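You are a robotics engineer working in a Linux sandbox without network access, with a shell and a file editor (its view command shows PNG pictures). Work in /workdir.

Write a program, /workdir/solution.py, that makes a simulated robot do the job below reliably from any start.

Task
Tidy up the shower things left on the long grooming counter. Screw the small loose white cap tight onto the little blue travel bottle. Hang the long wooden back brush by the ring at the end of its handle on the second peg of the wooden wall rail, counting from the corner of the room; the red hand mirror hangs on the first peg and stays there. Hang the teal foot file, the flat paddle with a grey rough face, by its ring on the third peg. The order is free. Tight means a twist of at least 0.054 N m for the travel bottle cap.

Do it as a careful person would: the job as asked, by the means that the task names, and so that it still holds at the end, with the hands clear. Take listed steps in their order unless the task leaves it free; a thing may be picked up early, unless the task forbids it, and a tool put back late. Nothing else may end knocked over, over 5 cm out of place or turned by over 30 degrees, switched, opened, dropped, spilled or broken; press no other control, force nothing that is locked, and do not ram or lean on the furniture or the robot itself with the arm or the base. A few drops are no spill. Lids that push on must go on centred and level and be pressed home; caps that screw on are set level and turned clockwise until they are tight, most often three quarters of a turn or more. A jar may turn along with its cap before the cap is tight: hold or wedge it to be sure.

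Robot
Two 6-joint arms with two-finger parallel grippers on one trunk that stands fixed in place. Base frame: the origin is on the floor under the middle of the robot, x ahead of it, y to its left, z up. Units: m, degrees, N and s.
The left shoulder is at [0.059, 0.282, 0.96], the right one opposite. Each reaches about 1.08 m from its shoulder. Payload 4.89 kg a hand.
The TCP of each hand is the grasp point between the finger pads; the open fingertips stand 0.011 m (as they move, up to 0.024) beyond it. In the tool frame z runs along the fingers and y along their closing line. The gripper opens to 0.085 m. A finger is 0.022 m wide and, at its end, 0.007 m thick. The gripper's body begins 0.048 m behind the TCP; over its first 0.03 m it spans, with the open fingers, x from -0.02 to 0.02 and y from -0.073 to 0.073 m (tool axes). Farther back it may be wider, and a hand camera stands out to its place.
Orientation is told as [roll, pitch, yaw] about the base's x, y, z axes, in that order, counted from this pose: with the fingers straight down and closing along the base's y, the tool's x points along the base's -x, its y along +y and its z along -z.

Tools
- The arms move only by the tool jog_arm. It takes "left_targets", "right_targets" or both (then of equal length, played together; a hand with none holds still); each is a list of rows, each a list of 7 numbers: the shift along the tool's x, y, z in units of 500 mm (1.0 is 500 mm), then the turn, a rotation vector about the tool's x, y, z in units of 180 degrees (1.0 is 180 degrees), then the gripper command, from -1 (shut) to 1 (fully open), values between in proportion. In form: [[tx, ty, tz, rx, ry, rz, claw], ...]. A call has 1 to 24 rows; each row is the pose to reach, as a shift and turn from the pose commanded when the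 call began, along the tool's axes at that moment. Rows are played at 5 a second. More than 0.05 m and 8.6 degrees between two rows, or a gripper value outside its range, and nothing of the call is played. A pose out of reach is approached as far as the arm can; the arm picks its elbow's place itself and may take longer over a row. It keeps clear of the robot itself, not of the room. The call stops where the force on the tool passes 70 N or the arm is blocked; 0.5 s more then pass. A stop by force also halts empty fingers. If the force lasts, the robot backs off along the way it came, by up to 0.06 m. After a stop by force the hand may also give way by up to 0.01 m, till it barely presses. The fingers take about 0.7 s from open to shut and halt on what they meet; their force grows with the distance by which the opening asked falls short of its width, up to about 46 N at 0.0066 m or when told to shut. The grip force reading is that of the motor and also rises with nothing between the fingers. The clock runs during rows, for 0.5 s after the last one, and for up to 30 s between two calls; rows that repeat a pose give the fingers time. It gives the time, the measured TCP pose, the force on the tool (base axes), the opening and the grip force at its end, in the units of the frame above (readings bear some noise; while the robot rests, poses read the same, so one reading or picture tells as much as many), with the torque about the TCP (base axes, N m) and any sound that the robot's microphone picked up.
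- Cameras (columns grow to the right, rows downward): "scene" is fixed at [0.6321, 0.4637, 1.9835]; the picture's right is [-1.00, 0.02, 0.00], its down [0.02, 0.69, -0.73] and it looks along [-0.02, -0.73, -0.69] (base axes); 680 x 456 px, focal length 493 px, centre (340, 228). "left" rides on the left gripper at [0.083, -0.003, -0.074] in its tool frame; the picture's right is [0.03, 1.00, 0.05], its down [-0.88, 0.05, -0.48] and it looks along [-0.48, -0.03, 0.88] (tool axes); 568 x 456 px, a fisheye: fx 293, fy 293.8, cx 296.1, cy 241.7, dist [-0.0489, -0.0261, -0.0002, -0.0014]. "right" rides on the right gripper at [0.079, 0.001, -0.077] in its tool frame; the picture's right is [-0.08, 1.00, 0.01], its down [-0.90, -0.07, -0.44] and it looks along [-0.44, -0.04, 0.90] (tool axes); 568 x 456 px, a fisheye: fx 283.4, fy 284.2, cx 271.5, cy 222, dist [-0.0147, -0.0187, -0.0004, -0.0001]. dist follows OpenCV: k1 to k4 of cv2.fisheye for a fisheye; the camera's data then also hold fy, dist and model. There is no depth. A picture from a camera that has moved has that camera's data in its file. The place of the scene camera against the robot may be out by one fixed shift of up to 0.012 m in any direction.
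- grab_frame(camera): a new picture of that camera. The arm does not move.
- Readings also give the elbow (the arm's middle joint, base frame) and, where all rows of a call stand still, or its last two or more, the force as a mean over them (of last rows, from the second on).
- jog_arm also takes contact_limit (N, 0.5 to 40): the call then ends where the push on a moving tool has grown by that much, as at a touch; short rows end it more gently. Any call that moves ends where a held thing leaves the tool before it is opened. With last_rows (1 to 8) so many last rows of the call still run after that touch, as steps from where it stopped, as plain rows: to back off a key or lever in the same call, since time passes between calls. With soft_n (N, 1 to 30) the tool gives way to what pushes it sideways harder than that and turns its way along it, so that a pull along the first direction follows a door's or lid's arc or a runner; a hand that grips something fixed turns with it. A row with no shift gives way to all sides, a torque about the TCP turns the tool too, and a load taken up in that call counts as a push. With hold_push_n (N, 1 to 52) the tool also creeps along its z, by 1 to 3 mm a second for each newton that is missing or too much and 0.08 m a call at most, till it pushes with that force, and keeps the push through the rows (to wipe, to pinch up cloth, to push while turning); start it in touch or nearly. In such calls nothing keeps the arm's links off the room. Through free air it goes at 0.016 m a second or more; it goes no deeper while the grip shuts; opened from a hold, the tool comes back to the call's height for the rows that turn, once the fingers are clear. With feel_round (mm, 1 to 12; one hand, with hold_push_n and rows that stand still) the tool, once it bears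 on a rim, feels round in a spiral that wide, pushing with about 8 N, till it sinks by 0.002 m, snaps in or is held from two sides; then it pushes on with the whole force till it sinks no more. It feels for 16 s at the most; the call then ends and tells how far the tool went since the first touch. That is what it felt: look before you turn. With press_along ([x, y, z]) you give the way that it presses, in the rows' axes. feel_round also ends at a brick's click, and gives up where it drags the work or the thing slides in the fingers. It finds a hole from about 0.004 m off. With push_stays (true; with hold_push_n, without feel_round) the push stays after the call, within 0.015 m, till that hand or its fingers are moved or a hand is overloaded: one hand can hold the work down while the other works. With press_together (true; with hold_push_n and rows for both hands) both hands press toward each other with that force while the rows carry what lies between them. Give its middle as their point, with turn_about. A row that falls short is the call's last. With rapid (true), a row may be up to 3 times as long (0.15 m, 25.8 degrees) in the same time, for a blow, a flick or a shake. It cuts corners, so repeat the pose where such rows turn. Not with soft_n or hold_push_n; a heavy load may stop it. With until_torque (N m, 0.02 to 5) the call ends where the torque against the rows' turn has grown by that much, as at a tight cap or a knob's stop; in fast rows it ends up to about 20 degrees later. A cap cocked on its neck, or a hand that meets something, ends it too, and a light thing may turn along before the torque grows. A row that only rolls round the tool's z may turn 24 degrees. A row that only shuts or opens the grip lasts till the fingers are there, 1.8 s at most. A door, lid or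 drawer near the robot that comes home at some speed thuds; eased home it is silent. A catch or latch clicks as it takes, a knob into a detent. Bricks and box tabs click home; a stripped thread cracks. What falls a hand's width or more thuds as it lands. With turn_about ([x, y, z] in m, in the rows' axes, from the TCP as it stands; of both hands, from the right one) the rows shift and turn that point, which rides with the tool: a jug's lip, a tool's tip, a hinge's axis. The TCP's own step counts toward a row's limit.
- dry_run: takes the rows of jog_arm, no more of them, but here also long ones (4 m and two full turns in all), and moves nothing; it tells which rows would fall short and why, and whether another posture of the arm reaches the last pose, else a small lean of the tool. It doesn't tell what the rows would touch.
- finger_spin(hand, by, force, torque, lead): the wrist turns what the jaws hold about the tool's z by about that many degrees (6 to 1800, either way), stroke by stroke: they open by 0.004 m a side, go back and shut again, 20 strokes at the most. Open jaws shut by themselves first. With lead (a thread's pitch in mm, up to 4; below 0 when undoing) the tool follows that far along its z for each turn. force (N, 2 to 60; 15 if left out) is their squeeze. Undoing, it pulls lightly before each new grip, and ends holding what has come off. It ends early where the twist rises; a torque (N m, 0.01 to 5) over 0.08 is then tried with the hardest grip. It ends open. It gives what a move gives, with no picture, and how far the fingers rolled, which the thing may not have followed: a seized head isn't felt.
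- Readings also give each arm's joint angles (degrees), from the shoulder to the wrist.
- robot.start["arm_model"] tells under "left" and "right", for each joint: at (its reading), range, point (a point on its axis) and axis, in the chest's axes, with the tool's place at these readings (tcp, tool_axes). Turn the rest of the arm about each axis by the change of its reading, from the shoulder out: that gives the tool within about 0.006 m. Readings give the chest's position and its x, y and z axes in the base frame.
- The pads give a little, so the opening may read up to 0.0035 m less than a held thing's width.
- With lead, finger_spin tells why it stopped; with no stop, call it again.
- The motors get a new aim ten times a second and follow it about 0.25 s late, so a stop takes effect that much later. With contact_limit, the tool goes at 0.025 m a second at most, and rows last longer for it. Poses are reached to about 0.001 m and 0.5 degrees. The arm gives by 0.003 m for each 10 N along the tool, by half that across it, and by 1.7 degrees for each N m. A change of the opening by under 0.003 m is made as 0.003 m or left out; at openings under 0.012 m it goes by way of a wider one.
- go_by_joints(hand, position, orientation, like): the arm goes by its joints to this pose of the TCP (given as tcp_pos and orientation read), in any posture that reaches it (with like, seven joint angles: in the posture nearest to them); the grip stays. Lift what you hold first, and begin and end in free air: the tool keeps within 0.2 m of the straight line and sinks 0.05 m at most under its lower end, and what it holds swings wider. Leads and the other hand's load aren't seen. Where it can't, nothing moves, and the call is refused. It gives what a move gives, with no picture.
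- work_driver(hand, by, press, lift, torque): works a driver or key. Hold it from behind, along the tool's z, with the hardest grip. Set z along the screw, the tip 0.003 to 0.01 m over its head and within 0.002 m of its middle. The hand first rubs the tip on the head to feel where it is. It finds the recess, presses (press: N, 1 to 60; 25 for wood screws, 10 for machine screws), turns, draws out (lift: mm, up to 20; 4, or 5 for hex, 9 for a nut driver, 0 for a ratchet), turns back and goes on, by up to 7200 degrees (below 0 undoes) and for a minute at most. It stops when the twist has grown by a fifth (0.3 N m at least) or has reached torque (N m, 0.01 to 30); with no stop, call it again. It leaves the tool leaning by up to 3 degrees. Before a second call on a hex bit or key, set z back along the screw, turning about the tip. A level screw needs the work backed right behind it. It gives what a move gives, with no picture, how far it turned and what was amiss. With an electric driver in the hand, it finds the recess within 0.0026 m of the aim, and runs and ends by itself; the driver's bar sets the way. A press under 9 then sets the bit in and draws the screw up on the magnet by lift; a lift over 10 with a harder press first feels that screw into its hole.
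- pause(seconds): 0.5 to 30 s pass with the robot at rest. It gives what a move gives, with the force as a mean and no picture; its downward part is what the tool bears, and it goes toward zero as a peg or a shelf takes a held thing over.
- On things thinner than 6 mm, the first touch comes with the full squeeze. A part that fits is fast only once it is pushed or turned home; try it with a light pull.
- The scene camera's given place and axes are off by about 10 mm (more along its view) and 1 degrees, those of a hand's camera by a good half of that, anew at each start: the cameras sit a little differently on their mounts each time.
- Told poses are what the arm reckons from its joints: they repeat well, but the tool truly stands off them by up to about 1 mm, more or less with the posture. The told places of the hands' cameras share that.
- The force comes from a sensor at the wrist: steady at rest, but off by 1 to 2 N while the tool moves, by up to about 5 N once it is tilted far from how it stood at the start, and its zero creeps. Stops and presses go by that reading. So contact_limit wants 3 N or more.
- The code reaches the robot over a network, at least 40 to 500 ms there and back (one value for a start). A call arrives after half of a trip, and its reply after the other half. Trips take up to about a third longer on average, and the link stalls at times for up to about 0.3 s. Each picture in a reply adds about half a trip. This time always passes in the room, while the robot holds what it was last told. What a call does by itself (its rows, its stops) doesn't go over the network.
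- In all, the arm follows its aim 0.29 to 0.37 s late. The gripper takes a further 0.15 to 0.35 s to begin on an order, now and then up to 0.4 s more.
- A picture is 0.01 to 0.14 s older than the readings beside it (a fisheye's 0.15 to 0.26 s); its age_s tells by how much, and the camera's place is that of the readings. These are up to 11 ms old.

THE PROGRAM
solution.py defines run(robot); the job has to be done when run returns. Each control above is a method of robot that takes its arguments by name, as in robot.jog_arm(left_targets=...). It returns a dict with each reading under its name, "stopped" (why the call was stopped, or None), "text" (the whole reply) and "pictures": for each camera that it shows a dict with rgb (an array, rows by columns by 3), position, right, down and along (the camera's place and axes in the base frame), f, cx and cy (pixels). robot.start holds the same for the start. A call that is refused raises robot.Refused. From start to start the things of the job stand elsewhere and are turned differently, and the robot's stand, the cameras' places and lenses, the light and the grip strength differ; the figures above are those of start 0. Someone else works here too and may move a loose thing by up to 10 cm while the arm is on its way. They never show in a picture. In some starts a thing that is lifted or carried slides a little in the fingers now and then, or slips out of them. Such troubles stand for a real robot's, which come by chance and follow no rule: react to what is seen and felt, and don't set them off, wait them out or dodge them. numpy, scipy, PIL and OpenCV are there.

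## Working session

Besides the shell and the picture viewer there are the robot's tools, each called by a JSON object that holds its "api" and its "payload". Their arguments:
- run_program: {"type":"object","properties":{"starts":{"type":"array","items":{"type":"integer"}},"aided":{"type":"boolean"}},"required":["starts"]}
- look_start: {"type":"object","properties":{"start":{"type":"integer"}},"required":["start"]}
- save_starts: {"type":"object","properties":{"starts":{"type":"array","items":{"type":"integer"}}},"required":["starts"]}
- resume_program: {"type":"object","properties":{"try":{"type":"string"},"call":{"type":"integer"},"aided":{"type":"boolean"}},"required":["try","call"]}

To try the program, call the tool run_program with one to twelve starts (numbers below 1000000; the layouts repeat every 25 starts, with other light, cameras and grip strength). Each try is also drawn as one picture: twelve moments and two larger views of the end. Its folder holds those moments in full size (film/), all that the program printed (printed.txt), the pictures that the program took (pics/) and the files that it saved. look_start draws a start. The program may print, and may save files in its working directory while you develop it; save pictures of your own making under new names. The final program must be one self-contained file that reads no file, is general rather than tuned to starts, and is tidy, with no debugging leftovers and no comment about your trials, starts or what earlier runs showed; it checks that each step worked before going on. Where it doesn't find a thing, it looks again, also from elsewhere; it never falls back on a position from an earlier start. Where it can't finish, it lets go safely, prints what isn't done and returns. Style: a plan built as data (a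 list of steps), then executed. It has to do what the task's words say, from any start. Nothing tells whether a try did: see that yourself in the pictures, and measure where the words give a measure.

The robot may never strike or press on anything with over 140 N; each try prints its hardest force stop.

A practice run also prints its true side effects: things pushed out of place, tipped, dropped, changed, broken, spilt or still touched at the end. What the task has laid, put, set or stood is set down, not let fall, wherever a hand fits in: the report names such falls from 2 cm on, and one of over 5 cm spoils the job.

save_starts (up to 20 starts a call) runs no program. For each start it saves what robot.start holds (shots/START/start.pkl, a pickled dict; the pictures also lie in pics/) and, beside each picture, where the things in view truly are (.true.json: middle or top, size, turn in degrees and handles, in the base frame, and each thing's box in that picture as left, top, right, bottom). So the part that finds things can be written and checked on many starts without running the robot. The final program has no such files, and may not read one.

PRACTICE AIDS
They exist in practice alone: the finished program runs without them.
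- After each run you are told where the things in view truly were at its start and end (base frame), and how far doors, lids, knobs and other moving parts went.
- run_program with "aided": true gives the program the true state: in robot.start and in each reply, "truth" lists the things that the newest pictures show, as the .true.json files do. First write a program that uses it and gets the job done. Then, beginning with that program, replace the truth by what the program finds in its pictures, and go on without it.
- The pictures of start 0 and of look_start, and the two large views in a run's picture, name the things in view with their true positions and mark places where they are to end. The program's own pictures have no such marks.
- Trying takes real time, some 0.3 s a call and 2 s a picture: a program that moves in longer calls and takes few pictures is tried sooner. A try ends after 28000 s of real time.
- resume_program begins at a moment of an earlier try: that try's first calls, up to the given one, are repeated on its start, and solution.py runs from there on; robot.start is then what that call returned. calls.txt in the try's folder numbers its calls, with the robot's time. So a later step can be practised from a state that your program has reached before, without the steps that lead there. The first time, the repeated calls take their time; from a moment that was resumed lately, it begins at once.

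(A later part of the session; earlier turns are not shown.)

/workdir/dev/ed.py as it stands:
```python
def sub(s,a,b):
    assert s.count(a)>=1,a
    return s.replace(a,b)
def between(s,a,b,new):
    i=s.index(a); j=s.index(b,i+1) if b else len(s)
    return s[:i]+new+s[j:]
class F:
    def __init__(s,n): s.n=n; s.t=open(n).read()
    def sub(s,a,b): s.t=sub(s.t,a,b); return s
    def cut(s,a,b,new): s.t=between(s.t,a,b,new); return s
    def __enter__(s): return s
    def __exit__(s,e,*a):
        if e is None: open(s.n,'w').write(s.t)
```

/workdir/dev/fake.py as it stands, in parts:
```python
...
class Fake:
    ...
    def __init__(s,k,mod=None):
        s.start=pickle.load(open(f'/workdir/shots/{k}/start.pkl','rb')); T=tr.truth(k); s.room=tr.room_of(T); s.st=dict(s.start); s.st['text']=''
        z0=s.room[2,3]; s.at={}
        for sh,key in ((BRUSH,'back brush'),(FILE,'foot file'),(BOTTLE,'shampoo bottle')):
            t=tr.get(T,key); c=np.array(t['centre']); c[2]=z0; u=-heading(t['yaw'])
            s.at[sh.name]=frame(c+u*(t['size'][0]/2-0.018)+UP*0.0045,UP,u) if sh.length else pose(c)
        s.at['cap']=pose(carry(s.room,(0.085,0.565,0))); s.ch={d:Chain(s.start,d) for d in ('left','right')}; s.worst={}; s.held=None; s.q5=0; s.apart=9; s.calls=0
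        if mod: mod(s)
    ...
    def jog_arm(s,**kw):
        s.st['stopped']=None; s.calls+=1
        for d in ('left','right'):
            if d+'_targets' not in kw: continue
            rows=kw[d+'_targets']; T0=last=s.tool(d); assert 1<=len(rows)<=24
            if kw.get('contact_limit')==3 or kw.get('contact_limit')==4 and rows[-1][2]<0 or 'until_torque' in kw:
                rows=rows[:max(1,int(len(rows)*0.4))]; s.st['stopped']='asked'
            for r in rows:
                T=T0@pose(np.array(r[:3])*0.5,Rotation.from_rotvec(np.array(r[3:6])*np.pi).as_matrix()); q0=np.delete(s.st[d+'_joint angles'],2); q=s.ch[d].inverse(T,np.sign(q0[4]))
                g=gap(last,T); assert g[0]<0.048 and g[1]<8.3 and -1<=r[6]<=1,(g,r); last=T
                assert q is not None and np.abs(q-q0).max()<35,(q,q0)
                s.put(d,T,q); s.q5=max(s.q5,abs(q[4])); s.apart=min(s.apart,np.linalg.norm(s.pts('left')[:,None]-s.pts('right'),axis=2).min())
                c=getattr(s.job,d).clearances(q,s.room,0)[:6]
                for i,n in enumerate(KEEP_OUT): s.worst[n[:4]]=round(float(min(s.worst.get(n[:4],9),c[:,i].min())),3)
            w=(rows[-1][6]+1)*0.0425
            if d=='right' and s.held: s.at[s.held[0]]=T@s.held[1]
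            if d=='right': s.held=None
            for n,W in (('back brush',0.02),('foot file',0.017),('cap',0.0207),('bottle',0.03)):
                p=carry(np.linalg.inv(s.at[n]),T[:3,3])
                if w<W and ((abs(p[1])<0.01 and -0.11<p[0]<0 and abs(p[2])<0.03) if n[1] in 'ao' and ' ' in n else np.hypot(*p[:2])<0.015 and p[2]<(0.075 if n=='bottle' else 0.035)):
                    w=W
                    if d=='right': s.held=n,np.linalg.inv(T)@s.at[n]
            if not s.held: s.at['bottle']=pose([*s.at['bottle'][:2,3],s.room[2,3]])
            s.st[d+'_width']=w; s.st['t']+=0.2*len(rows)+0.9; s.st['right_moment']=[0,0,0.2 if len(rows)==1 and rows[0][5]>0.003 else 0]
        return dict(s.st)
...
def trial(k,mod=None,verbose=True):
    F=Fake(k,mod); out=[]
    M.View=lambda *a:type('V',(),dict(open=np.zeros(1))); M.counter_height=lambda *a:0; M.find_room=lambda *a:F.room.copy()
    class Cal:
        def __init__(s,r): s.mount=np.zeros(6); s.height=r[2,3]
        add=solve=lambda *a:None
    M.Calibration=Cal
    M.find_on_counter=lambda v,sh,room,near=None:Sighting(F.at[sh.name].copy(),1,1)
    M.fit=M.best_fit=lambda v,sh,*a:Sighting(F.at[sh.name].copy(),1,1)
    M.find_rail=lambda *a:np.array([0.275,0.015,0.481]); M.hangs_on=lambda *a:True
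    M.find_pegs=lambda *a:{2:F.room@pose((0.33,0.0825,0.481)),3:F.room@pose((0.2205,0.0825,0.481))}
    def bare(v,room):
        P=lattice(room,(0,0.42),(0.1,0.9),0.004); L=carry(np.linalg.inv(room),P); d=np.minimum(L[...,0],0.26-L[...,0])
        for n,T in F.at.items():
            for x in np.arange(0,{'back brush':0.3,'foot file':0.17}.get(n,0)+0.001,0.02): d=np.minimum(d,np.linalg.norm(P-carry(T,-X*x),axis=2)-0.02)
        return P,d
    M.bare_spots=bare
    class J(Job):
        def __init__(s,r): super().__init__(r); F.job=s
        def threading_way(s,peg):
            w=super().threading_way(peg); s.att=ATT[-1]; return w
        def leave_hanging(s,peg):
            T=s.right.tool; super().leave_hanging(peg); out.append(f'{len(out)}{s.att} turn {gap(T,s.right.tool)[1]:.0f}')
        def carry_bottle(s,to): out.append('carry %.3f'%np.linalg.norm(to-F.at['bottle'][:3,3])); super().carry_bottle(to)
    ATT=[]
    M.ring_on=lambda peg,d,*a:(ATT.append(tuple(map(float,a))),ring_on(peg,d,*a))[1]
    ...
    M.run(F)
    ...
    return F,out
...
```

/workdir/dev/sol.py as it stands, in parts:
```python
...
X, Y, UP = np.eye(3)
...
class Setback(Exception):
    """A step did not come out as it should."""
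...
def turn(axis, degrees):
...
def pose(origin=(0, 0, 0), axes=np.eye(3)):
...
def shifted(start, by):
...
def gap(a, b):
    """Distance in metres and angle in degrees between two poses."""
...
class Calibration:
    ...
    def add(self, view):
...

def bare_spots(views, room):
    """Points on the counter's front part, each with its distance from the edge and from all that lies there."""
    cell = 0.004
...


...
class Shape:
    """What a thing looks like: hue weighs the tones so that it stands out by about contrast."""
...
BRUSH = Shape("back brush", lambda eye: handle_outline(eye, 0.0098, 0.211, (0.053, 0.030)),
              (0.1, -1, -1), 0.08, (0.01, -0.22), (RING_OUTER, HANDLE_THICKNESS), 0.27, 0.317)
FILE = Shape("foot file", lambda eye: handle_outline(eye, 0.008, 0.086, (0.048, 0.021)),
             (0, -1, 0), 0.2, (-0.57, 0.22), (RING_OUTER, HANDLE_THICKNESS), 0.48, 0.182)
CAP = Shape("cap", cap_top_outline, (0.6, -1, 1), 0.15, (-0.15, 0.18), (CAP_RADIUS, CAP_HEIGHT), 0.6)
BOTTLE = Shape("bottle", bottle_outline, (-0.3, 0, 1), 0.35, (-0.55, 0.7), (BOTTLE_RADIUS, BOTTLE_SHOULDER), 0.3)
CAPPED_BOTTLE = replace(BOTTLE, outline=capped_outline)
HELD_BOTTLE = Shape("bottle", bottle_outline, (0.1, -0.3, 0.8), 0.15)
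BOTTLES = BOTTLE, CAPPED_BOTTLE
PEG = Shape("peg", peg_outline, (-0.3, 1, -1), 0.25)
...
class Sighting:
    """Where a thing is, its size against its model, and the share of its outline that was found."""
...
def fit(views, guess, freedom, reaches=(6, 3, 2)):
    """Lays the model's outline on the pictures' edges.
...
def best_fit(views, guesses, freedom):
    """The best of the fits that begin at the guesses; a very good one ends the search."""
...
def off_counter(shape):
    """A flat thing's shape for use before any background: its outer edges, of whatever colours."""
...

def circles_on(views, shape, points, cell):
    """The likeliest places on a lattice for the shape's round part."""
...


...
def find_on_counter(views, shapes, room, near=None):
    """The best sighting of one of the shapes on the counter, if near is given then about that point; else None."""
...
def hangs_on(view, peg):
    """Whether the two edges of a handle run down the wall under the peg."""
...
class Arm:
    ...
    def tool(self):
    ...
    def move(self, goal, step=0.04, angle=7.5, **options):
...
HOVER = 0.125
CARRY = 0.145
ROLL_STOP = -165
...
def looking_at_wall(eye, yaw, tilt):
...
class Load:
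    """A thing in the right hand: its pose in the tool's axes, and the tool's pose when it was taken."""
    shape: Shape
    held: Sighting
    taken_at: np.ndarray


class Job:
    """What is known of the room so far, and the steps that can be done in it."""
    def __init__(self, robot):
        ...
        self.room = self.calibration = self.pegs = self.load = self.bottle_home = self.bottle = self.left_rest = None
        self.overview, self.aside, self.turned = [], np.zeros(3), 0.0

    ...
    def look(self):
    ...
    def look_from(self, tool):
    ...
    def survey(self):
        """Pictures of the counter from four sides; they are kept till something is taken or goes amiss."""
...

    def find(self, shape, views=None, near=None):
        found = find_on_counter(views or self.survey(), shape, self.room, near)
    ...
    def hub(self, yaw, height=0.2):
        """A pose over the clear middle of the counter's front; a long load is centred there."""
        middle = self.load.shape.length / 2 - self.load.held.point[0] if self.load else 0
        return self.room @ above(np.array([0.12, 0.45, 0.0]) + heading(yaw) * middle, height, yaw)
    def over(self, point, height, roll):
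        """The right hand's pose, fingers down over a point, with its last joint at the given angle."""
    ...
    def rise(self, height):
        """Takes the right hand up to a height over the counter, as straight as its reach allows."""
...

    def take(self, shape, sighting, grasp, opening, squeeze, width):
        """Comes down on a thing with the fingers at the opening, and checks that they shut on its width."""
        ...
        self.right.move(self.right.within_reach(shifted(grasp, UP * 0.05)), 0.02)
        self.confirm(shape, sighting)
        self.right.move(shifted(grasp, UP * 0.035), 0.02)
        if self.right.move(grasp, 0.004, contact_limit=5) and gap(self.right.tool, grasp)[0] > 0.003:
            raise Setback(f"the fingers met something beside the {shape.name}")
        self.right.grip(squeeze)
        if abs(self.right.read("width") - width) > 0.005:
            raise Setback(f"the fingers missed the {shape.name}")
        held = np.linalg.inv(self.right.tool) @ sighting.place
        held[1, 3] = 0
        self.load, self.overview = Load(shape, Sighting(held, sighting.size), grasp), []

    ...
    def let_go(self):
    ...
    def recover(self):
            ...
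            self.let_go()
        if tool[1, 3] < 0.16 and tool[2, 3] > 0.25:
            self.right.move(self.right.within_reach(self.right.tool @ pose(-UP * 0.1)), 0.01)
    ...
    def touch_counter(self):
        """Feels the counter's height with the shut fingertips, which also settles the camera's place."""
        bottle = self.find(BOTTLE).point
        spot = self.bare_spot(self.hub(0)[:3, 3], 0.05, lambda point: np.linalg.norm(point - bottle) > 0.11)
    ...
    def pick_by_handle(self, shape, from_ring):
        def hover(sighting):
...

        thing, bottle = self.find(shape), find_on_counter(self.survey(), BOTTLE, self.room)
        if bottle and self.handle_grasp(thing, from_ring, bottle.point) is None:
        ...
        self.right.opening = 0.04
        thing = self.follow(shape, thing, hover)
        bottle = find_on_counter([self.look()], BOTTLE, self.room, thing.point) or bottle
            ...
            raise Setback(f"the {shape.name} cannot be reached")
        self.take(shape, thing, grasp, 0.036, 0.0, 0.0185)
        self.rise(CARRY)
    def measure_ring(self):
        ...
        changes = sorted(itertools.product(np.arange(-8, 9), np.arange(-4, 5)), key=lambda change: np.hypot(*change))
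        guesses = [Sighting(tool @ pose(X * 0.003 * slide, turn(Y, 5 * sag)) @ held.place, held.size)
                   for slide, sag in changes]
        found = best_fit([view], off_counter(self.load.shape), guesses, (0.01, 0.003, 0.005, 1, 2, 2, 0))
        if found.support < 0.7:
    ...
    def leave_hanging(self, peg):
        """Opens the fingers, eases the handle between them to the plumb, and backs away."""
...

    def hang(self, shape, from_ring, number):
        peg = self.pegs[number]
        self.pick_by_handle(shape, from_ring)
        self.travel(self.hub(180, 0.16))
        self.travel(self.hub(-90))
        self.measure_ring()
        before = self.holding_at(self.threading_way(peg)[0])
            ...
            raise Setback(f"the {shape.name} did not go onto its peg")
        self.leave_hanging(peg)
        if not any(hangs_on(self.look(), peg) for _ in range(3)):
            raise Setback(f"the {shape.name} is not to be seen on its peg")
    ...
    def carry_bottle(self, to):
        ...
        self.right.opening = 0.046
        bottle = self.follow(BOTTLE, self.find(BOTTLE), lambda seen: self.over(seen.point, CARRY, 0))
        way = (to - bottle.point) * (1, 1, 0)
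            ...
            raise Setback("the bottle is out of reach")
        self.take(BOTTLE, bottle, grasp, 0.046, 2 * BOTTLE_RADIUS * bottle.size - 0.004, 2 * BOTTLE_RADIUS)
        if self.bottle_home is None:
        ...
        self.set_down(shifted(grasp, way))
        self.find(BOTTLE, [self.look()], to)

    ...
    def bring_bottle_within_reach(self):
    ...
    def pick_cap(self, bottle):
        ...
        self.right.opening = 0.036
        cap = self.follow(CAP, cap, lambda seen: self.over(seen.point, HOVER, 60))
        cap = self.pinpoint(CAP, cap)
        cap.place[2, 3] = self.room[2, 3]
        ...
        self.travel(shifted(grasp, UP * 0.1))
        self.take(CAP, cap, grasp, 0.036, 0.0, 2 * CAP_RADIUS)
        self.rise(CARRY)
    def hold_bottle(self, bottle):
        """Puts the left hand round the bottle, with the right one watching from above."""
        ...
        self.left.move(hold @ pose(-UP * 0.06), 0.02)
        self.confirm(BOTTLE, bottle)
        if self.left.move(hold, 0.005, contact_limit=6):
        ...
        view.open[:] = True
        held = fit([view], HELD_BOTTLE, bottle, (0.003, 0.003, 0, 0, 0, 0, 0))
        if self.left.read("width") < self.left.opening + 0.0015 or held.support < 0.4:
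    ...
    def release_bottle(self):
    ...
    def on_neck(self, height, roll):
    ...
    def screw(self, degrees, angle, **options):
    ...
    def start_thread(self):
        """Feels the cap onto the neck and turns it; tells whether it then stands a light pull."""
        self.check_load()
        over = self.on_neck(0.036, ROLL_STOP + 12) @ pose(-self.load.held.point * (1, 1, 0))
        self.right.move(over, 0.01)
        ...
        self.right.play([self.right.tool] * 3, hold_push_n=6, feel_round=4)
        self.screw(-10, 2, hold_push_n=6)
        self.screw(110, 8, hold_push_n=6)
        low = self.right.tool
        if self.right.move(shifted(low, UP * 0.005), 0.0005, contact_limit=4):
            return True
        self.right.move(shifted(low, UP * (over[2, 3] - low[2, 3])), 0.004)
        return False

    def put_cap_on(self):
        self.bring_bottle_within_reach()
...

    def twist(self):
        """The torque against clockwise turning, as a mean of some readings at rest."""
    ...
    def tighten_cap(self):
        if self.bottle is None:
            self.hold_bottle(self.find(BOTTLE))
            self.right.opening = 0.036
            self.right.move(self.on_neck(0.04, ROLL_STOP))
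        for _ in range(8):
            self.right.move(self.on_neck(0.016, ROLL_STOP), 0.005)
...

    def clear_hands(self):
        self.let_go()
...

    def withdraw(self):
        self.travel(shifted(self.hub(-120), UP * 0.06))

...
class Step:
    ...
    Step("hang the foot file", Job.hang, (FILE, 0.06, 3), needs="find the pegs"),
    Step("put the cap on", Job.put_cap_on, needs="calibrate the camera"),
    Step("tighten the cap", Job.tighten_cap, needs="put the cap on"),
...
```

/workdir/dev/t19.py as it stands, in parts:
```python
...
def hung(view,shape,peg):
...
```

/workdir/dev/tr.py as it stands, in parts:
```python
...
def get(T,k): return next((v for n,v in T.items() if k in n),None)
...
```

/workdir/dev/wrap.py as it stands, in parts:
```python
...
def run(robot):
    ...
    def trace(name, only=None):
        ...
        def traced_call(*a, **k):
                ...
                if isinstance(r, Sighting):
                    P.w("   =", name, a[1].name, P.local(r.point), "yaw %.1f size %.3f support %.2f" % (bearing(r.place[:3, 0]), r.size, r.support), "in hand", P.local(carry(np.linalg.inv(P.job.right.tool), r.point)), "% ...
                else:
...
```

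```bash
cd /workdir/dev && python3 - <<'P'
from ed import F
with F('p6_job.py') as f:
    f.sub('''taken."""
    shape: Shape
''','''taken."""
''')
    f.sub("self.overview, self.aside, self.turned = [], np.zeros(3), 0.0","self.overview, self.aside, self.hung = [], np.zeros(3), set()")
    f.cut("    def find(self","    def bare_spot",'''    def find(self, *shapes, views=None, near=None):
        found = find_on_counter(views or self.survey(), shapes, self.room, near)
        if found is None:
            raise Setback(f"the {shapes[0].name} is not to be seen")
        return found

    def follow(self, thing, hover):
        """Looks at a thing from the pose that hover gives for it, till it is where it was last seen."""
        for _ in range(3):
            last, thing = thing, self.find(thing.shape, views=[self.look_from(hover(thing))], near=thing.point)
            if np.all(np.less(gap(last.place, thing.place), (0.012, 5))):
                return thing
        raise Setback(f"the {thing.shape.name} does not stay in its place")

    def pinpoint(self, thing):
        """Measures a round thing from two opposite sides, so that the camera's errors cancel."""
        views = [self.look_from(self.over(thing.point, HOVER, roll)) for roll in (60, -120)]
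        found = best_fit(views, [thing], (0.01, 0.01, 0.003, 0, 0, 0, 0.03))
        if found.support < 0.6:
            raise Setback(f"the {thing.shape.name} is not where it was")
        return found

    def confirm(self, thing):
        """A last look, from close by, at a thing that is about to be taken."""
        found = fit([self.look()], thing, (0.003, 0.003, 0, 0, 0, bool(thing.shape.length), 0.02), (10, 4, 2))
        if found.support < 0.35 or gap(found.place, thing.place)[0] > 0.006:
            raise Setback(f"the {thing.shape.name} is not where it was")

''')
    f.sub("self.load.shape","self.load.held.shape")
    f.sub("def take(self, shape, sighting,","def take(self, thing,")
    f.sub("self.confirm(shape, sighting)","self.confirm(thing)")
    f.sub("beside the {shape.name}","beside the {thing.shape.name}").sub("missed the {shape.name}","missed the {thing.shape.name}")
    f.sub("@ sighting.place\n        held[1","@ thing.place\n        held[1").sub("Load(shape, Sighting(held, sighting.size), grasp)","Load(replace(thing, place=held), grasp)")
    f.sub("self.load.held.shape is not BOTTLE","self.load.held.shape not in BOTTLES")
    f.sub("self.find(BOTTLE)","self.find(*BOTTLES)").sub("self.find(BOTTLE, [self.look()], to)","self.find(bottle.shape, views=[self.look()], near=to)")
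    f.sub("BOTTLE, self.room","BOTTLES, self.room")
    f.sub("self.follow(shape, thing","self.follow(thing").sub("self.follow(BOTTLE, ","self.follow(").sub("self.follow(CAP, ","self.follow(")
    f.sub("self.take(shape, ","self.take(").sub("self.take(BOTTLE, ","self.take(").sub("self.take(CAP, ","self.take(")
    f.sub("self.pinpoint(CAP, ","self.pinpoint(").sub("self.confirm(BOTTLE, ","self.confirm(")
    f.sub('''        guesses = [Sighting(tool @ pose(X * 0.003 * slide, turn(Y, 5 * sag)) @ held.place, held.size)
                   for slide, sag in changes]
        found = best_fit([view], off_counter(self.load.held.shape), guesses,''','''        places = [tool @ pose(X * 0.003 * slide, turn(Y, 5 * sag)) @ held.place for slide, sag in changes]
        found = best_fit([view], [Sighting(off_counter(held.shape), place, held.size) for place in places],
                        ''')
    f.sub("ring of the {self.load.held.shape.name}","ring of the {held.shape.name}")
    f.sub("fit([view], HELD_BOTTLE, bottle,","fit([view], replace(bottle, shape=between_fingers(bottle.shape)),")
    f.cut("    def hang(self","        self.pick_by_handle",'''    def hang(self, shape, from_ring, number):
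        peg = self.pegs[number]
        if number in self.hung and any(hangs_on(self.look_at_rail(peg), peg) for _ in range(2)):
            return
        self.hung.discard(number)
''')
    f.sub("    def hang(self",'''    def look_at_rail(self, peg):
        return self.look_from(peg @ looking_at_wall(np.array([-0.12, 0.16, 0.02]), 40, 10))

    def hang(self''')
    f.sub("        self.leave_hanging(peg)\n","        self.hung.add(number)\n        self.leave_hanging(peg)\n")
    f.sub('''        self.screw(-10, 2, hold_push_n=6)
''','')
    f.sub("over = self.on_neck(0.036, ROLL_STOP + 12)","over = self.on_neck(0.036, ROLL_STOP)")
    f.sub('''        if self.right.move(shifted(low, UP * 0.005), 0.0005, contact_limit=4):
            return True
        self.right.move(shifted(low, UP * (over[2, 3] - low[2, 3])), 0.004)
        return False
''','''        engaged = self.right.move(shifted(low, UP * (over[2, 3] - low[2, 3])), 0.0008, contact_limit=5)
        if engaged:
            self.bottle.place[:2, 3] = low[:2, 3]
        return engaged
''')
    f.cut("    def put_cap_on","    def twist",'''    def put_cap_on(self, bottle):
        self.pick_cap(bottle)
        self.hold_bottle(bottle)
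        if not any(self.start_thread() for _ in range(3)):
            raise Setback("the cap did not take the thread")
        self.let_go()

''')
    f.cut("        if self.bottle is None:\n            self.hold_bottle","        for _ in range(8)","")
    f.cut("    def clear_hands","    def withdraw",'''    def close_bottle(self):
        self.bring_bottle_within_reach()
        bottle = self.find(*BOTTLES)
        if bottle.shape is CAPPED_BOTTLE:
            self.right.opening = 0.036
            self.hold_bottle(bottle)
            self.right.move(self.on_neck(0.04, ROLL_STOP))
        else:
            self.put_cap_on(bottle)
        self.tighten_cap()
        self.let_go()
        self.rise(CARRY)
        self.release_bottle()
        if self.find(*BOTTLES, views=[self.look()], near=bottle.point).shape is not CAPPED_BOTTLE:
            raise Setback("the cap is not to be seen on the bottle")

''')
    f.cut("\n    def withdraw",None,"")
    f.sub('''        if tool[1, 3] < 0.16 and''','''        elif self.bottle and self.right.move(shifted(self.right.tool, UP * 0.012), 0.0008, contact_limit=5):
            self.let_go()
        if tool[1, 3] < 0.16 and''')
with F('p4_shapes.py') as f:
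    f.sub('HELD_BOTTLE = Shape("bottle", bottle_outline, (0.1, -0.3, 0.8), 0.15)\n','')
    f.sub("def circles_on",'''def between_fingers(shape):
    """The bottle's shape for use before the black gripper."""
    return replace(shape, hue=(0.1, -0.3, 0.8), contrast=0.15)


def circles_on''')
with F('p7_plan.py') as f:
    f.cut('    Step("put the cap on"',"]\n\n",'''    Step("screw the cap on", Job.close_bottle, needs="calibrate the camera"),
    Step("put the bottle back", Job.put_bottle_back, needs="calibrate the camera"),
    Step("see that the back brush still hangs", Job.hang, (BRUSH, 0.08, 2), needs="hang the back brush"),
    Step("see that the foot file still hangs", Job.hang, (FILE, 0.06, 3), needs="hang the foot file"),
''')
with F('wrap.py') as f:
    f.sub("a[1].name","r.shape.name + '*' * (r.shape is CAPPED_BOTTLE)")
with F('fake.py') as f:
    f.sub("lambda v,sh,room,near=None:Sighting(F.at[sh.name].copy(),1,1)","lambda v,sh,room,near=None:Sighting(sh[-1 if F.capped else 0],F.at[sh[0].name].copy(),1,1)")
    f.sub("M.fit=M.best_fit=lambda v,sh,*a:Sighting(F.at[sh.name].copy(),1,1)","M.fit=lambda v,g,*a:Sighting(g.shape,F.at[g.shape.name].copy(),1,1); M.best_fit=lambda v,g,*a:M.fit(v,g[0])")
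    f.sub("s.calls=0","s.calls=0; s.capped=False").sub("kw.get('contact_limit')==4 and rows[-1][2]<0","kw.get('contact_limit')==5 and rows[-1][2]<-0.005 and s.held and s.held[0]=='cap'")
    f.sub("s.st['stopped']=None; s.calls+=1","s.st['stopped']=None; s.calls+=1; s.capped|='feel_round' in kw")
P
./mk.sh; python3 fake.py 0 3 12; cat sol.py wrap.py > ../solution.py
```

```text
0 t 330 92 q5 150 apart 0.18 [0.055, -0.005, -0.024, 0.158, 0.067] ['0(27.0, 8.0, 0.0) turn 5', '1(27.0, 8.0, 0.0) turn 5', 'All done.']
3 t 434 124 q5 150 apart 0.18 [0.042, -0.012, -0.024, 0.129, 0.078] ['0(31.5, 8.0, 0.0) turn 5', '1(31.5, 8.0, 0.0) turn 5', 'carry 0.066', 'All done.']
12 t 335 96 q5 150 apart 0.18 [0.048, -0.018, 0.05, 0.17, 0.174] ['0(39.0, 12.0, 0.0) turn 8', '1(28.5, 8.0, 0.0) turn 5', 'All done.']
```

{"api": "run_program", "payload": {"starts": [3,4,6,7,8,9,10,11,13,25,30,37], "aided": true}}

```text
start 3: the program ran to its end; ended at 439 s after 251 calls; force stops 0; side effects: none; picture: runs/020_start3/film.png
truly, at the start (base frame, m): travel shampoo bottle middle [0.91, -0.099, 0.906], turned 174.0 degrees; back brush middle [0.83, -0.227, 0.878], turned -92.0 degrees; second peg top [0.978, -0.481, 1.349], turned -176.0 degrees; pumice foot file middle [0.719, -0.247, 0.87], turned -96.0 degrees; third peg top [0.868, -0.488, 1.349], turned -176.0 degrees
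truly, at the end (base frame, m): travel shampoo bottle middle [0.911, -0.099, 0.906], turned 173.0 degrees; back brush middle [0.977, -0.472, 1.189], turned -113.0 degrees; second peg top [0.978, -0.481, 1.349], turned -176.0 degrees; pumice foot file middle [0.867, -0.489, 1.256], turned 164.0 degrees; third peg top [0.868, -0.488, 1.349], turned -176.0 degrees; hand mirror middle [1.088, -0.474, 1.252], turned 150.0 degrees; curling iron clamp middle [0.939, -0.332, 0.904], turned to -0.0 degrees (shut 0.0, open 22.0); curling iron switch middle [0.946, -0.443, 0.899], slid to 0.0 (shut 0.0, open 0.012); travel bottle cap middle [0.911, -0.099, 0.944], turned 88.0 degrees; curling iron middle [0.94, -0.344, 0.881], turned -86.0 degrees; rechargeable battery middle [0.996, -0.272, 0.891], turned -97.0 degrees; rechargeable battery middle [1.01, -0.31, 0.891], turned -61.0 degrees
truly, parts that move: curling iron clamp turns from 0 (shut) to 22 (open) degrees: -0 at the start, -0 to -0 on the way, -0 at the end; right counter top drawer slides from 0 (shut) to 504 (open) mm: 45 at the start, 45 to 45 on the way, 45 at the end; curling iron switch slides from 0 (shut) to 12 (open) mm: 0 at the start, 0 to 0 on the way, 0 at the end; nail lamp start button slides from 0 (shut) to 3 (open) mm: -0 at the start, -0 to -0 on the way, -0 at the end; battery tester test button slides from 0 (shut) to 3 (open) mm: -0 at the start, -0 to -0 on the way, -0 at the end
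All done.

start 4: the program ran to its end; ended at 513 s after 272 calls; force stops 0; side effects: none; picture: runs/020_start4/film.png
truly, at the start (base frame, m): travel shampoo bottle middle [0.842, -0.257, 0.898], turned -164.0 degrees; back brush middle [0.758, -0.287, 0.87], turned -82.0 degrees; second peg top [0.896, -0.566, 1.341], turned 180.0 degrees; pumice foot file middle [0.653, -0.32, 0.862], turned -87.0 degrees; third peg top [0.786, -0.566, 1.341], turned 180.0 degrees
truly, at the end (base frame, m): travel shampoo bottle middle [0.842, -0.257, 0.898], turned -167.0 degrees; back brush middle [0.896, -0.548, 1.181], turned -5.0 degrees; second peg top [0.896, -0.566, 1.341], turned 180.0 degrees; pumice foot file middle [0.785, -0.564, 1.248], turned 180.0 degrees; third peg top [0.786, -0.566, 1.341], turned 180.0 degrees; hand mirror middle [1.006, -0.566, 1.244], turned 146.0 degrees; travel bottle cap middle [0.842, -0.257, 0.936], turned 119.0 degrees; curling iron clamp middle [0.867, -0.415, 0.896], turned to -0.0 degrees (shut 0.0, open 22.0); curling iron switch middle [0.867, -0.526, 0.891], slid to 0.0 (shut 0.0, open 0.012); curling iron middle [0.867, -0.427, 0.873], turned -90.0 degrees
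truly, parts that move: curling iron clamp turns from 0 (shut) to 22 (open) degrees: -0 at the start, -0 to -0 on the way, -0 at the end; battery tester test button slides from 0 (shut) to 3 (open) mm: -0 at the start, -0 to -0 on the way, -0 at the end; curling iron switch slides from 0 (shut) to 12 (open) mm: 0 at the start, 0 to 0 on the way, 0 at the end; right counter top drawer slides from 0 (shut) to 504 (open) mm: 0 at the start, 0 to 0 on the way, 0 at the end; nail lamp start button slides from 0 (shut) to 3 (open) mm: -0 at the start, -0 to -0 on the way, -0 at the end; sensor soap dispenser lid turns from 0 (shut) to 100 (open) degrees: -0 at the start, -0 to -0 on the way, -0 at the end
hang the foot file: the fingers missed the foot file
All done.

start 6: the program ran to its end; ended at 471 s after 211 calls; force stops 0; side effects: none; picture: runs/020_start6/film.png
truly, at the start (base frame, m): travel shampoo bottle middle [0.602, -0.308, 0.892], turned 85.0 degrees; back brush middle [0.764, -0.351, 0.864], turned -98.0 degrees; second peg top [0.858, -0.627, 1.335], turned 174.0 degrees; pumice foot file middle [0.667, -0.369, 0.856], turned -84.0 degrees; third peg top [0.749, -0.616, 1.335], turned 174.0 degrees
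truly, at the end (base frame, m): travel shampoo bottle middle [0.601, -0.31, 0.892], turned 81.0 degrees; back brush middle [0.858, -0.633, 1.175], turned -15.0 degrees; second peg top [0.858, -0.627, 1.335], turned 174.0 degrees; pumice foot file middle [0.75, -0.615, 1.242], turned -26.0 degrees; third peg top [0.749, -0.616, 1.335], turned 174.0 degrees; hand mirror middle [0.968, -0.638, 1.238], turned 140.0 degrees; travel bottle cap middle [0.601, -0.31, 0.929], turned 106.0 degrees; curling iron clamp middle [0.845, -0.474, 0.89], turned to -0.0 degrees (shut 0.0, open 22.0); curling iron switch middle [0.834, -0.584, 0.885], slid to 0.0 (shut 0.0, open 0.012); curling iron middle [0.843, -0.486, 0.867], turned -96.0 degrees
truly, parts that move: curling iron clamp turns from 0 (shut) to 22 (open) degrees: -0 at the start, -0 to -0 on the way, -0 at the end; curling iron switch slides from 0 (shut) to 12 (open) mm: 0 at the start, 0 to 0 on the way, 0 at the end; right counter top drawer slides from 0 (shut) to 504 (open) mm: 0 at the start, 0 to 0 on the way, 0 at the end; nail lamp start button slides from 0 (shut) to 3 (open) mm: -0 at the start, -0 to -0 on the way, -0 at the end; battery tester test button slides from 0 (shut) to 3 (open) mm: -0 at the start, -0 to -0 on the way, -0 at the end; sensor soap dispenser lid turns from 0 (shut) to 100 (open) degrees: -0 at the start, -0 to -0 on the way, -0 at the end
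hang the back brush: the back brush is not where it was
All done.

start 7: the program ran to its end; ended at 410 s after 237 calls; force stops 0; side effects: none; picture: runs/020_start7/film.png
truly, at the start (base frame, m): travel shampoo bottle middle [0.755, -0.017, 0.893], turned -165.0 degrees; back brush middle [0.747, -0.328, 0.865], turned -90.0 degrees; second peg top [0.879, -0.611, 1.337], turned 179.0 degrees; pumice foot file middle [0.608, -0.346, 0.857], turned 88.0 degrees; third peg top [0.769, -0.609, 1.337], turned 179.0 degrees
truly, at the end (base frame, m): travel shampoo bottle middle [0.756, -0.019, 0.893], turned -166.0 degrees; back brush middle [0.883, -0.612, 1.176], turned -64.0 degrees; second peg top [0.879, -0.611, 1.337], turned 179.0 degrees; pumice foot file middle [0.769, -0.608, 1.243], turned 179.0 degrees; third peg top [0.769, -0.609, 1.337], turned 179.0 degrees; hand mirror middle [0.989, -0.614, 1.239], turned 145.0 degrees; curling iron clamp middle [0.854, -0.46, 0.891], turned to -0.0 degrees (shut 0.0, open 22.0); curling iron middle [0.854, -0.472, 0.868], turned -91.0 degrees
truly, parts that move: curling iron clamp turns from 0 (shut) to 22 (open) degrees: -0 at the start, -0 to -0 on the way, -0 at the end; curling iron switch slides from 0 (shut) to 12 (open) mm: 0 at the start, 0 to 0 on the way, 0 at the end; right counter top drawer slides from 0 (shut) to 504 (open) mm: 0 at the start, 0 to 0 on the way, 0 at the end; nail lamp start button slides from 0 (shut) to 3 (open) mm: -0 at the start, -0 to -0 on the way, -0 at the end; battery tester test button slides from 0 (shut) to 3 (open) mm: -0 at the start, -0 to -0 on the way, -0 at the end; sensor soap dispenser lid turns from 0 (shut) to 100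 (open) degrees: -0 at the start, -0 to -0 on the way, -0 at the end; electric toothbrush power button slides from 0 (shut) to 3 (open) mm: -0 at the start, -0 to -0 on the way, -0 at the end
hang the foot file: stopped in row 5 (right hand): the held thing left the tool; the commanded pose is now the measured one
hang the foot file: stopped in row 10 (right hand): the held thing left the tool; the commanded pose is now the measured one
All done.

start 8: the program ran to its end; ended at 323 s after 188 calls; force stops 0; side effects: none; picture: runs/020_start8/film.png
truly, at the start (base frame, m): travel shampoo bottle middle [0.652, 0.213, 0.902], turned 9.0 degrees; back brush middle [0.847, -0.149, 0.874], turned -94.0 degrees; second peg top [1.01, -0.4, 1.345], turned -173.0 degrees; pumice foot file middle [0.755, -0.162, 0.866], turned -76.0 degrees; third peg top [0.901, -0.413, 1.345], turned -173.0 degrees
truly, at the end (base frame, m): travel shampoo bottle middle [0.653, 0.213, 0.902], turned 8.0 degrees; back brush middle [1.013, -0.405, 1.185], turned -80.0 degrees; second peg top [1.01, -0.4, 1.345], turned -173.0 degrees; pumice foot file middle [0.902, -0.412, 1.252], turned 7.0 degrees; third peg top [0.901, -0.413, 1.345], turned -173.0 degrees; hand mirror middle [1.119, -0.387, 1.248], turned 153.0 degrees; curling iron clamp middle [0.963, -0.253, 0.9], turned to -0.0 degrees (shut 0.0, open 22.0); curling iron middle [0.964, -0.266, 0.877], turned -83.0 degrees; travel bottle cap middle [0.653, 0.213, 0.94], turned 151.0 degrees
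truly, parts that move: curling iron clamp turns from 0 (shut) to 22 (open) degrees: -0 at the start, -0 to -0 on the way, -0 at the end; right counter top drawer slides from 0 (shut) to 504 (open) mm: 73.9 at the start, 73.9 to 73.9 on the way, 73.9 at the end; curling iron switch slides from 0 (shut) to 12 (open) mm: 0 at the start, 0 to 0 on the way, 0 at the end; nail lamp start button slides from 0 (shut) to 3 (open) mm: -0 at the start, -0 to -0 on the way, -0 at the end; battery tester test button slides from 0 (shut) to 3 (open) mm: -0 at the start, -0 to -0 on the way, -0 at the end
All done.

start 9: the program ran to its end; ended at 405 s after 211 calls; force stops 0; side effects: none; picture: runs/020_start9/film.png
truly, at the start (base frame, m): travel shampoo bottle middle [0.569, -0.34, 0.902], turned 36.0 degrees; back brush middle [0.753, -0.274, 0.874], turned -89.0 degrees; second peg top [0.87, -0.564, 1.346], turned 179.0 degrees; pumice foot file middle [0.639, -0.348, 0.866], turned -89.0 degrees; third peg top [0.76, -0.562, 1.346], turned 179.0 degrees
truly, at the end (base frame, m): travel shampoo bottle middle [0.569, -0.34, 0.902], turned 36.0 degrees; back brush middle [0.87, -0.555, 1.185], turned -82.0 degrees; second peg top [0.87, -0.564, 1.346], turned 179.0 degrees; pumice foot file middle [0.761, -0.56, 1.252], turned -1.0 degrees; third peg top [0.76, -0.562, 1.346], turned 179.0 degrees; hand mirror middle [0.98, -0.566, 1.248], turned 145.0 degrees; travel bottle cap middle [0.569, -0.34, 0.94], turned 110.0 degrees; curling iron clamp middle [0.843, -0.412, 0.9], turned to -0.0 degrees (shut 0.0, open 22.0); curling iron switch middle [0.842, -0.523, 0.896], slid to 0.0 (shut 0.0, open 0.012); curling iron middle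 [0.843, -0.425, 0.877], turned -91.0 degrees
truly, parts that move: curling iron clamp turns from 0 (shut) to 22 (open) degrees: -0 at the start, -0 to -0 on the way, -0 at the end; curling iron switch slides from 0 (shut) to 12 (open) mm: 0 at the start, 0 to 0 on the way, 0 at the end; right counter top drawer slides from 0 (shut) to 504 (open) mm: 0 at the start, 0 to 0 on the way, 0 at the end; nail lamp start button slides from 0 (shut) to 3 (open) mm: -0 at the start, -0 to -0 on the way, -0 at the end; battery tester test button slides from 0 (shut) to 3 (open) mm: -0 at the start, -0 to -0 on the way, -0 at the end; sensor soap dispenser lid turns from 0 (shut) to 100 (open) degrees: -0 at the start, -0 to -0 on the way, -0 at the end
hang the back brush: the back brush is not where it was
All done.

start 10: the program ran to its end; ended at 328 s after 187 calls; force stops 0; side effects: none; picture: runs/020_start10/film.png
truly, at the start (base frame, m): travel shampoo bottle middle [0.679, -0.208, 0.905], turned 104.0 degrees; back brush middle [0.729, -0.401, 0.877], turned -84.0 degrees; second peg top [0.825, -0.679, 1.348], turned 174.0 degrees; pumice foot file middle [0.606, -0.348, 0.869], turned -111.0 degrees; third peg top [0.716, -0.667, 1.348], turned 174.0 degrees
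truly, at the end (base frame, m): travel shampoo bottle middle [0.679, -0.208, 0.905], turned 103.0 degrees; back brush middle [0.825, -0.668, 1.188], turned -146.0 degrees; second peg top [0.825, -0.679, 1.348], turned 174.0 degrees; pumice foot file middle [0.717, -0.664, 1.255], turned -6.0 degrees; third peg top [0.716, -0.667, 1.348], turned 174.0 degrees; hand mirror middle [0.935, -0.691, 1.251], turned 140.0 degrees; curling iron clamp middle [0.813, -0.526, 0.903], turned to -0.0 degrees (shut 0.0, open 22.0); curling iron switch middle [0.801, -0.636, 0.898], slid to 0.0 (shut 0.0, open 0.012); curling iron middle [0.812, -0.538, 0.88], turned -96.0 degrees; travel bottle cap middle [0.679, -0.208, 0.943], turned 122.0 degrees
truly, parts that move: curling iron clamp turns from 0 (shut) to 22 (open) degrees: -0 at the start, -0 to -0 on the way, -0 at the end; curling iron switch slides from 0 (shut) to 12 (open) mm: 0 at the start, 0 to 0 on the way, 0 at the end; nail lamp start button slides from 0 (shut) to 3 (open) mm: -0 at the start, -0 to -0 on the way, -0 at the end; battery tester test button slides from 0 (shut) to 3 (open) mm: -0 at the start, -0 to -0 on the way, -0 at the end; right counter top drawer slides from 0 (shut) to 504 (open) mm: 0 at the start, 0 to 0 on the way, 0 at the end
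All done.

start 11: the program ran to its end; ended at 431 s after 221 calls; force stops 0; side effects: travel shampoo/cap tipped; picture: runs/020_start11/film.png
truly, at the start (base frame, m): travel shampoo bottle middle [0.852, -0.189, 0.907], turned -3.0 degrees; back brush middle [0.743, -0.314, 0.879], turned -102.0 degrees; second peg top [0.841, -0.601, 1.35], turned 173.0 degrees; pumice foot file middle [0.564, -0.354, 0.871], turned -104.0 degrees; third peg top [0.731, -0.588, 1.35], turned 173.0 degrees
truly, at the end (base frame, m): travel shampoo bottle middle [0.852, -0.189, 0.907], turned -3.0 degrees; back brush middle [0.841, -0.604, 1.189], turned -15.0 degrees; second peg top [0.841, -0.601, 1.35], turned 173.0 degrees; pumice foot file middle [0.731, -0.597, 1.256], turned -7.0 degrees; third peg top [0.731, -0.588, 1.35], turned 173.0 degrees; hand mirror middle [0.95, -0.615, 1.252], turned 139.0 degrees; curling iron clamp middle [0.83, -0.448, 0.905], turned to -0.0 degrees (shut 0.0, open 22.0); curling iron switch middle [0.817, -0.558, 0.9], slid to 0.0 (shut 0.0, open 0.012); curling iron middle [0.828, -0.46, 0.882], turned -97.0 degrees
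truly, parts that move: curling iron clamp turns from 0 (shut) to 22 (open) degrees: -0 at the start, -0 to -0 on the way, -0 at the end; curling iron switch slides from 0 (shut) to 12 (open) mm: 0 at the start, 0 to 0 on the way, 0 at the end; right counter top drawer slides from 0 (shut) to 504 (open) mm: 0 at the start, 0 to 0 on the way, 0 at the end; nail lamp start button slides from 0 (shut) to 3 (open) mm: -0 at the start, -0 to -0 on the way, -0 at the end; battery tester test button slides from 0 (shut) to 3 (open) mm: -0 at the start, -0 to -0 on the way, -0 at the end; sensor soap dispenser lid turns from 0 (shut) to 100 (open) degrees: -0 at the start, -0 to -0 on the way, -0 at the end
hang the foot file: the foot file is not where it was
screw the cap on: stopped in row 6 (right hand): the held thing left the tool; the commanded pose is now the measured one
screw the cap on: the cap is not to be seen
screw the cap on: the cap is not to be seen
screw the cap on: the cap is not to be seen
Not done: screw the cap on

start 13: the program ran to its end; ended at 367 s after 187 calls; force stops 0; side effects: none; picture: runs/020_start13/film.png
truly, at the start (base frame, m): travel shampoo bottle middle [0.85, -0.088, 0.897], turned -46.0 degrees; back brush middle [0.879, -0.379, 0.869], turned -95.0 degrees; second peg top [1.015, -0.644, 1.34], turned -177.0 degrees; pumice foot file middle [0.728, -0.414, 0.861], turned -60.0 degrees; third peg top [0.905, -0.649, 1.34], turned -177.0 degrees
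truly, at the end (base frame, m): travel shampoo bottle middle [0.849, -0.09, 0.897], turned -48.0 degrees; back brush middle [1.017, -0.646, 1.18], turned -79.0 degrees; second peg top [1.015, -0.644, 1.34], turned -177.0 degrees; pumice foot file middle [0.904, -0.649, 1.247], turned -177.0 degrees; third peg top [0.905, -0.649, 1.34], turned -177.0 degrees; hand mirror middle [1.125, -0.64, 1.243], turned 149.0 degrees; curling iron clamp middle [0.979, -0.494, 0.895], turned to -0.0 degrees (shut 0.0, open 22.0); curling iron middle [0.98, -0.507, 0.872], turned -87.0 degrees
truly, parts that move: curling iron clamp turns from 0 (shut) to 22 (open) degrees: -0 at the start, -0 to -0 on the way, -0 at the end; curling iron switch slides from 0 (shut) to 12 (open) mm: 0 at the start, 0 to 0 on the way, 0 at the end; right counter top drawer slides from 0 (shut) to 504 (open) mm: 0 at the start, 0 to 0 on the way, 0 at the end; nail lamp start button slides from 0 (shut) to 3 (open) mm: -0 at the start, -0 to -0 on the way, -0 at the end; battery tester test button slides from 0 (shut) to 3 (open) mm: -0 at the start, -0 to -0 on the way, -0 at the end; electric toothbrush power button slides from 0 (shut) to 3 (open) mm: -0 at the start, -0 to -0 on the way, -0 at the end
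All done.

start 25: the program ran to its end; ended at 475 s after 233 calls; force stops 0; side effects: travel shampoo/cap tipped; picture: runs/020_start25/film.png
truly, at the start (base frame, m): travel shampoo bottle middle [0.861, -0.082, 0.898], turned 27.0 degrees; back brush middle [0.865, -0.389, 0.87], turned -89.0 degrees; second peg top [0.962, -0.683, 1.342], turned 176.0 degrees; pumice foot file middle [0.697, -0.367, 0.862], turned -105.0 degrees; third peg top [0.852, -0.674, 1.342], turned 176.0 degrees
truly, at the end (base frame, m): travel shampoo bottle middle [0.86, -0.081, 0.898], turned 25.0 degrees; back brush middle [0.961, -0.676, 1.181], turned -122.0 degrees; second peg top [0.962, -0.683, 1.342], turned 176.0 degrees; pumice foot file middle [0.851, -0.675, 1.248], turned 176.0 degrees; third peg top [0.852, -0.674, 1.342], turned 176.0 degrees; hand mirror middle [1.072, -0.692, 1.244], turned 142.0 degrees; curling iron clamp middle [0.945, -0.53, 0.896], turned to -0.0 degrees (shut 0.0, open 22.0); curling iron switch middle [0.936, -0.641, 0.892], slid to 0.0 (shut 0.0, open 0.012); curling iron middle [0.944, -0.542, 0.873], turned -94.0 degrees
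truly, parts that move: curling iron clamp turns from 0 (shut) to 22 (open) degrees: -0 at the start, -0 to -0 on the way, -0 at the end; curling iron switch slides from 0 (shut) to 12 (open) mm: 0 at the start, 0 to 0 on the way, 0 at the end; right counter top drawer slides from 0 (shut) to 504 (open) mm: 0 at the start, 0 to 0 on the way, 0 at the end; nail lamp start button slides from 0 (shut) to 3 (open) mm: -0 at the start, -0 to -0 on the way, -0 at the end; battery tester test button slides from 0 (shut) to 3 (open) mm: -0 at the start, -0 to -0 on the way, -0 at the end; sensor soap dispenser lid turns from 0 (shut) to 100 (open) degrees: -0 at the start, -0 to -0 on the way, -0 at the end
screw the cap on: the cap did not take the thread
screw the cap on: the cap is not to be seen
screw the cap on: the cap is not to be seen
screw the cap on: the cap is not to be seen
Not done: screw the cap on

start 30: the program ran to its end; ended at 397 s after 216 calls; force stops 0; side effects: none; picture: runs/020_start30/film.png
truly, at the start (base frame, m): travel shampoo bottle middle [0.695, -0.186, 0.901], turned 20.0 degrees; back brush middle [0.88, -0.268, 0.873], turned -98.0 degrees; second peg top [1.024, -0.53, 1.344], turned -178.0 degrees; pumice foot file middle [0.75, -0.281, 0.865], turned -140.0 degrees; third peg top [0.914, -0.535, 1.344], turned -178.0 degrees
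truly, at the end (base frame, m): travel shampoo bottle middle [0.694, -0.186, 0.901], turned 21.0 degrees; back brush middle [1.025, -0.526, 1.185], turned 165.0 degrees; second peg top [1.024, -0.53, 1.344], turned -178.0 degrees; pumice foot file middle [0.914, -0.528, 1.252], turned 82.0 degrees; third peg top [0.914, -0.535, 1.344], turned -178.0 degrees; hand mirror middle [1.134, -0.526, 1.247], turned 148.0 degrees; curling iron clamp middle [0.989, -0.381, 0.899], turned to -0.0 degrees (shut 0.0, open 22.0); travel bottle cap middle [0.694, -0.186, 0.938], turned 158.0 degrees; curling iron middle [0.989, -0.393, 0.876], turned -88.0 degrees
truly, parts that move: curling iron clamp turns from 0 (shut) to 22 (open) degrees: -0 at the start, -0 to -0 on the way, -0 at the end; curling iron switch slides from 0 (shut) to 12 (open) mm: 0 at the start, 0 to 0 on the way, 0 at the end; right counter top drawer slides from 0 (shut) to 504 (open) mm: 0 at the start, 0 to 0 on the way, 0 at the end; battery tester test button slides from 0 (shut) to 3 (open) mm: -0 at the start, -0 to -0 on the way, -0 at the end; nail lamp start button slides from 0 (shut) to 3 (open) mm: -0 at the start, -0 to -0 on the way, -0 at the end; sensor soap dispenser lid turns from 0 (shut) to 100 (open) degrees: -0 at the start, -0 to -0 on the way, -0 at the end
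hang the foot file: stopped in row 9 (right hand): the held thing left the tool; the commanded pose is now the measured one
All done.

start 37: the program ran to its end; ended at 352 s after 187 calls; force stops 0; side effects: none; picture: runs/020_start37/film.png
truly, at the start (base frame, m): travel shampoo bottle middle [0.719, 0.08, 0.893], turned -80.0 degrees; back brush middle [0.888, -0.229, 0.865], turned -94.0 degrees; second peg top [1.043, -0.494, 1.336], turned -175.0 degrees; pumice foot file middle [0.774, -0.291, 0.857], turned -110.0 degrees; third peg top [0.934, -0.504, 1.336], turned -175.0 degrees
truly, at the end (base frame, m): travel shampoo bottle middle [0.72, 0.081, 0.893], turned -79.0 degrees; back brush middle [1.043, -0.49, 1.177], turned -46.0 degrees; second peg top [1.043, -0.494, 1.336], turned -175.0 degrees; pumice foot file middle [0.934, -0.51, 1.244], turned -100.0 degrees; third peg top [0.934, -0.504, 1.336], turned -175.0 degrees; hand mirror middle [1.153, -0.485, 1.239], turned 151.0 degrees; curling iron clamp middle [1.001, -0.346, 0.891], turned to -0.0 degrees (shut 0.0, open 22.0); curling iron middle [1.002, -0.359, 0.868], turned -85.0 degrees
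truly, parts that move: curling iron clamp turns from 0 (shut) to 22 (open) degrees: -0 at the start, -0 to -0 on the way, -0 at the end; curling iron switch slides from 0 (shut) to 12 (open) mm: 0 at the start, 0 to 0 on the way, 0 at the end; right counter top drawer slides from 0 (shut) to 504 (open) mm: 0 at the start, 0 to 0 on the way, 0 at the end; nail lamp start button slides from 0 (shut) to 3 (open) mm: -0 at the start, -0 to -0 on the way, -0 at the end; battery tester test button slides from 0 (shut) to 3 (open) mm: -0 at the start, -0 to -0 on the way, -0 at the end; counter right door turns from 0 (shut) to 95 (open) degrees: 8 at the start, 8 to 8 on the way, 8 at the end
All done.
```

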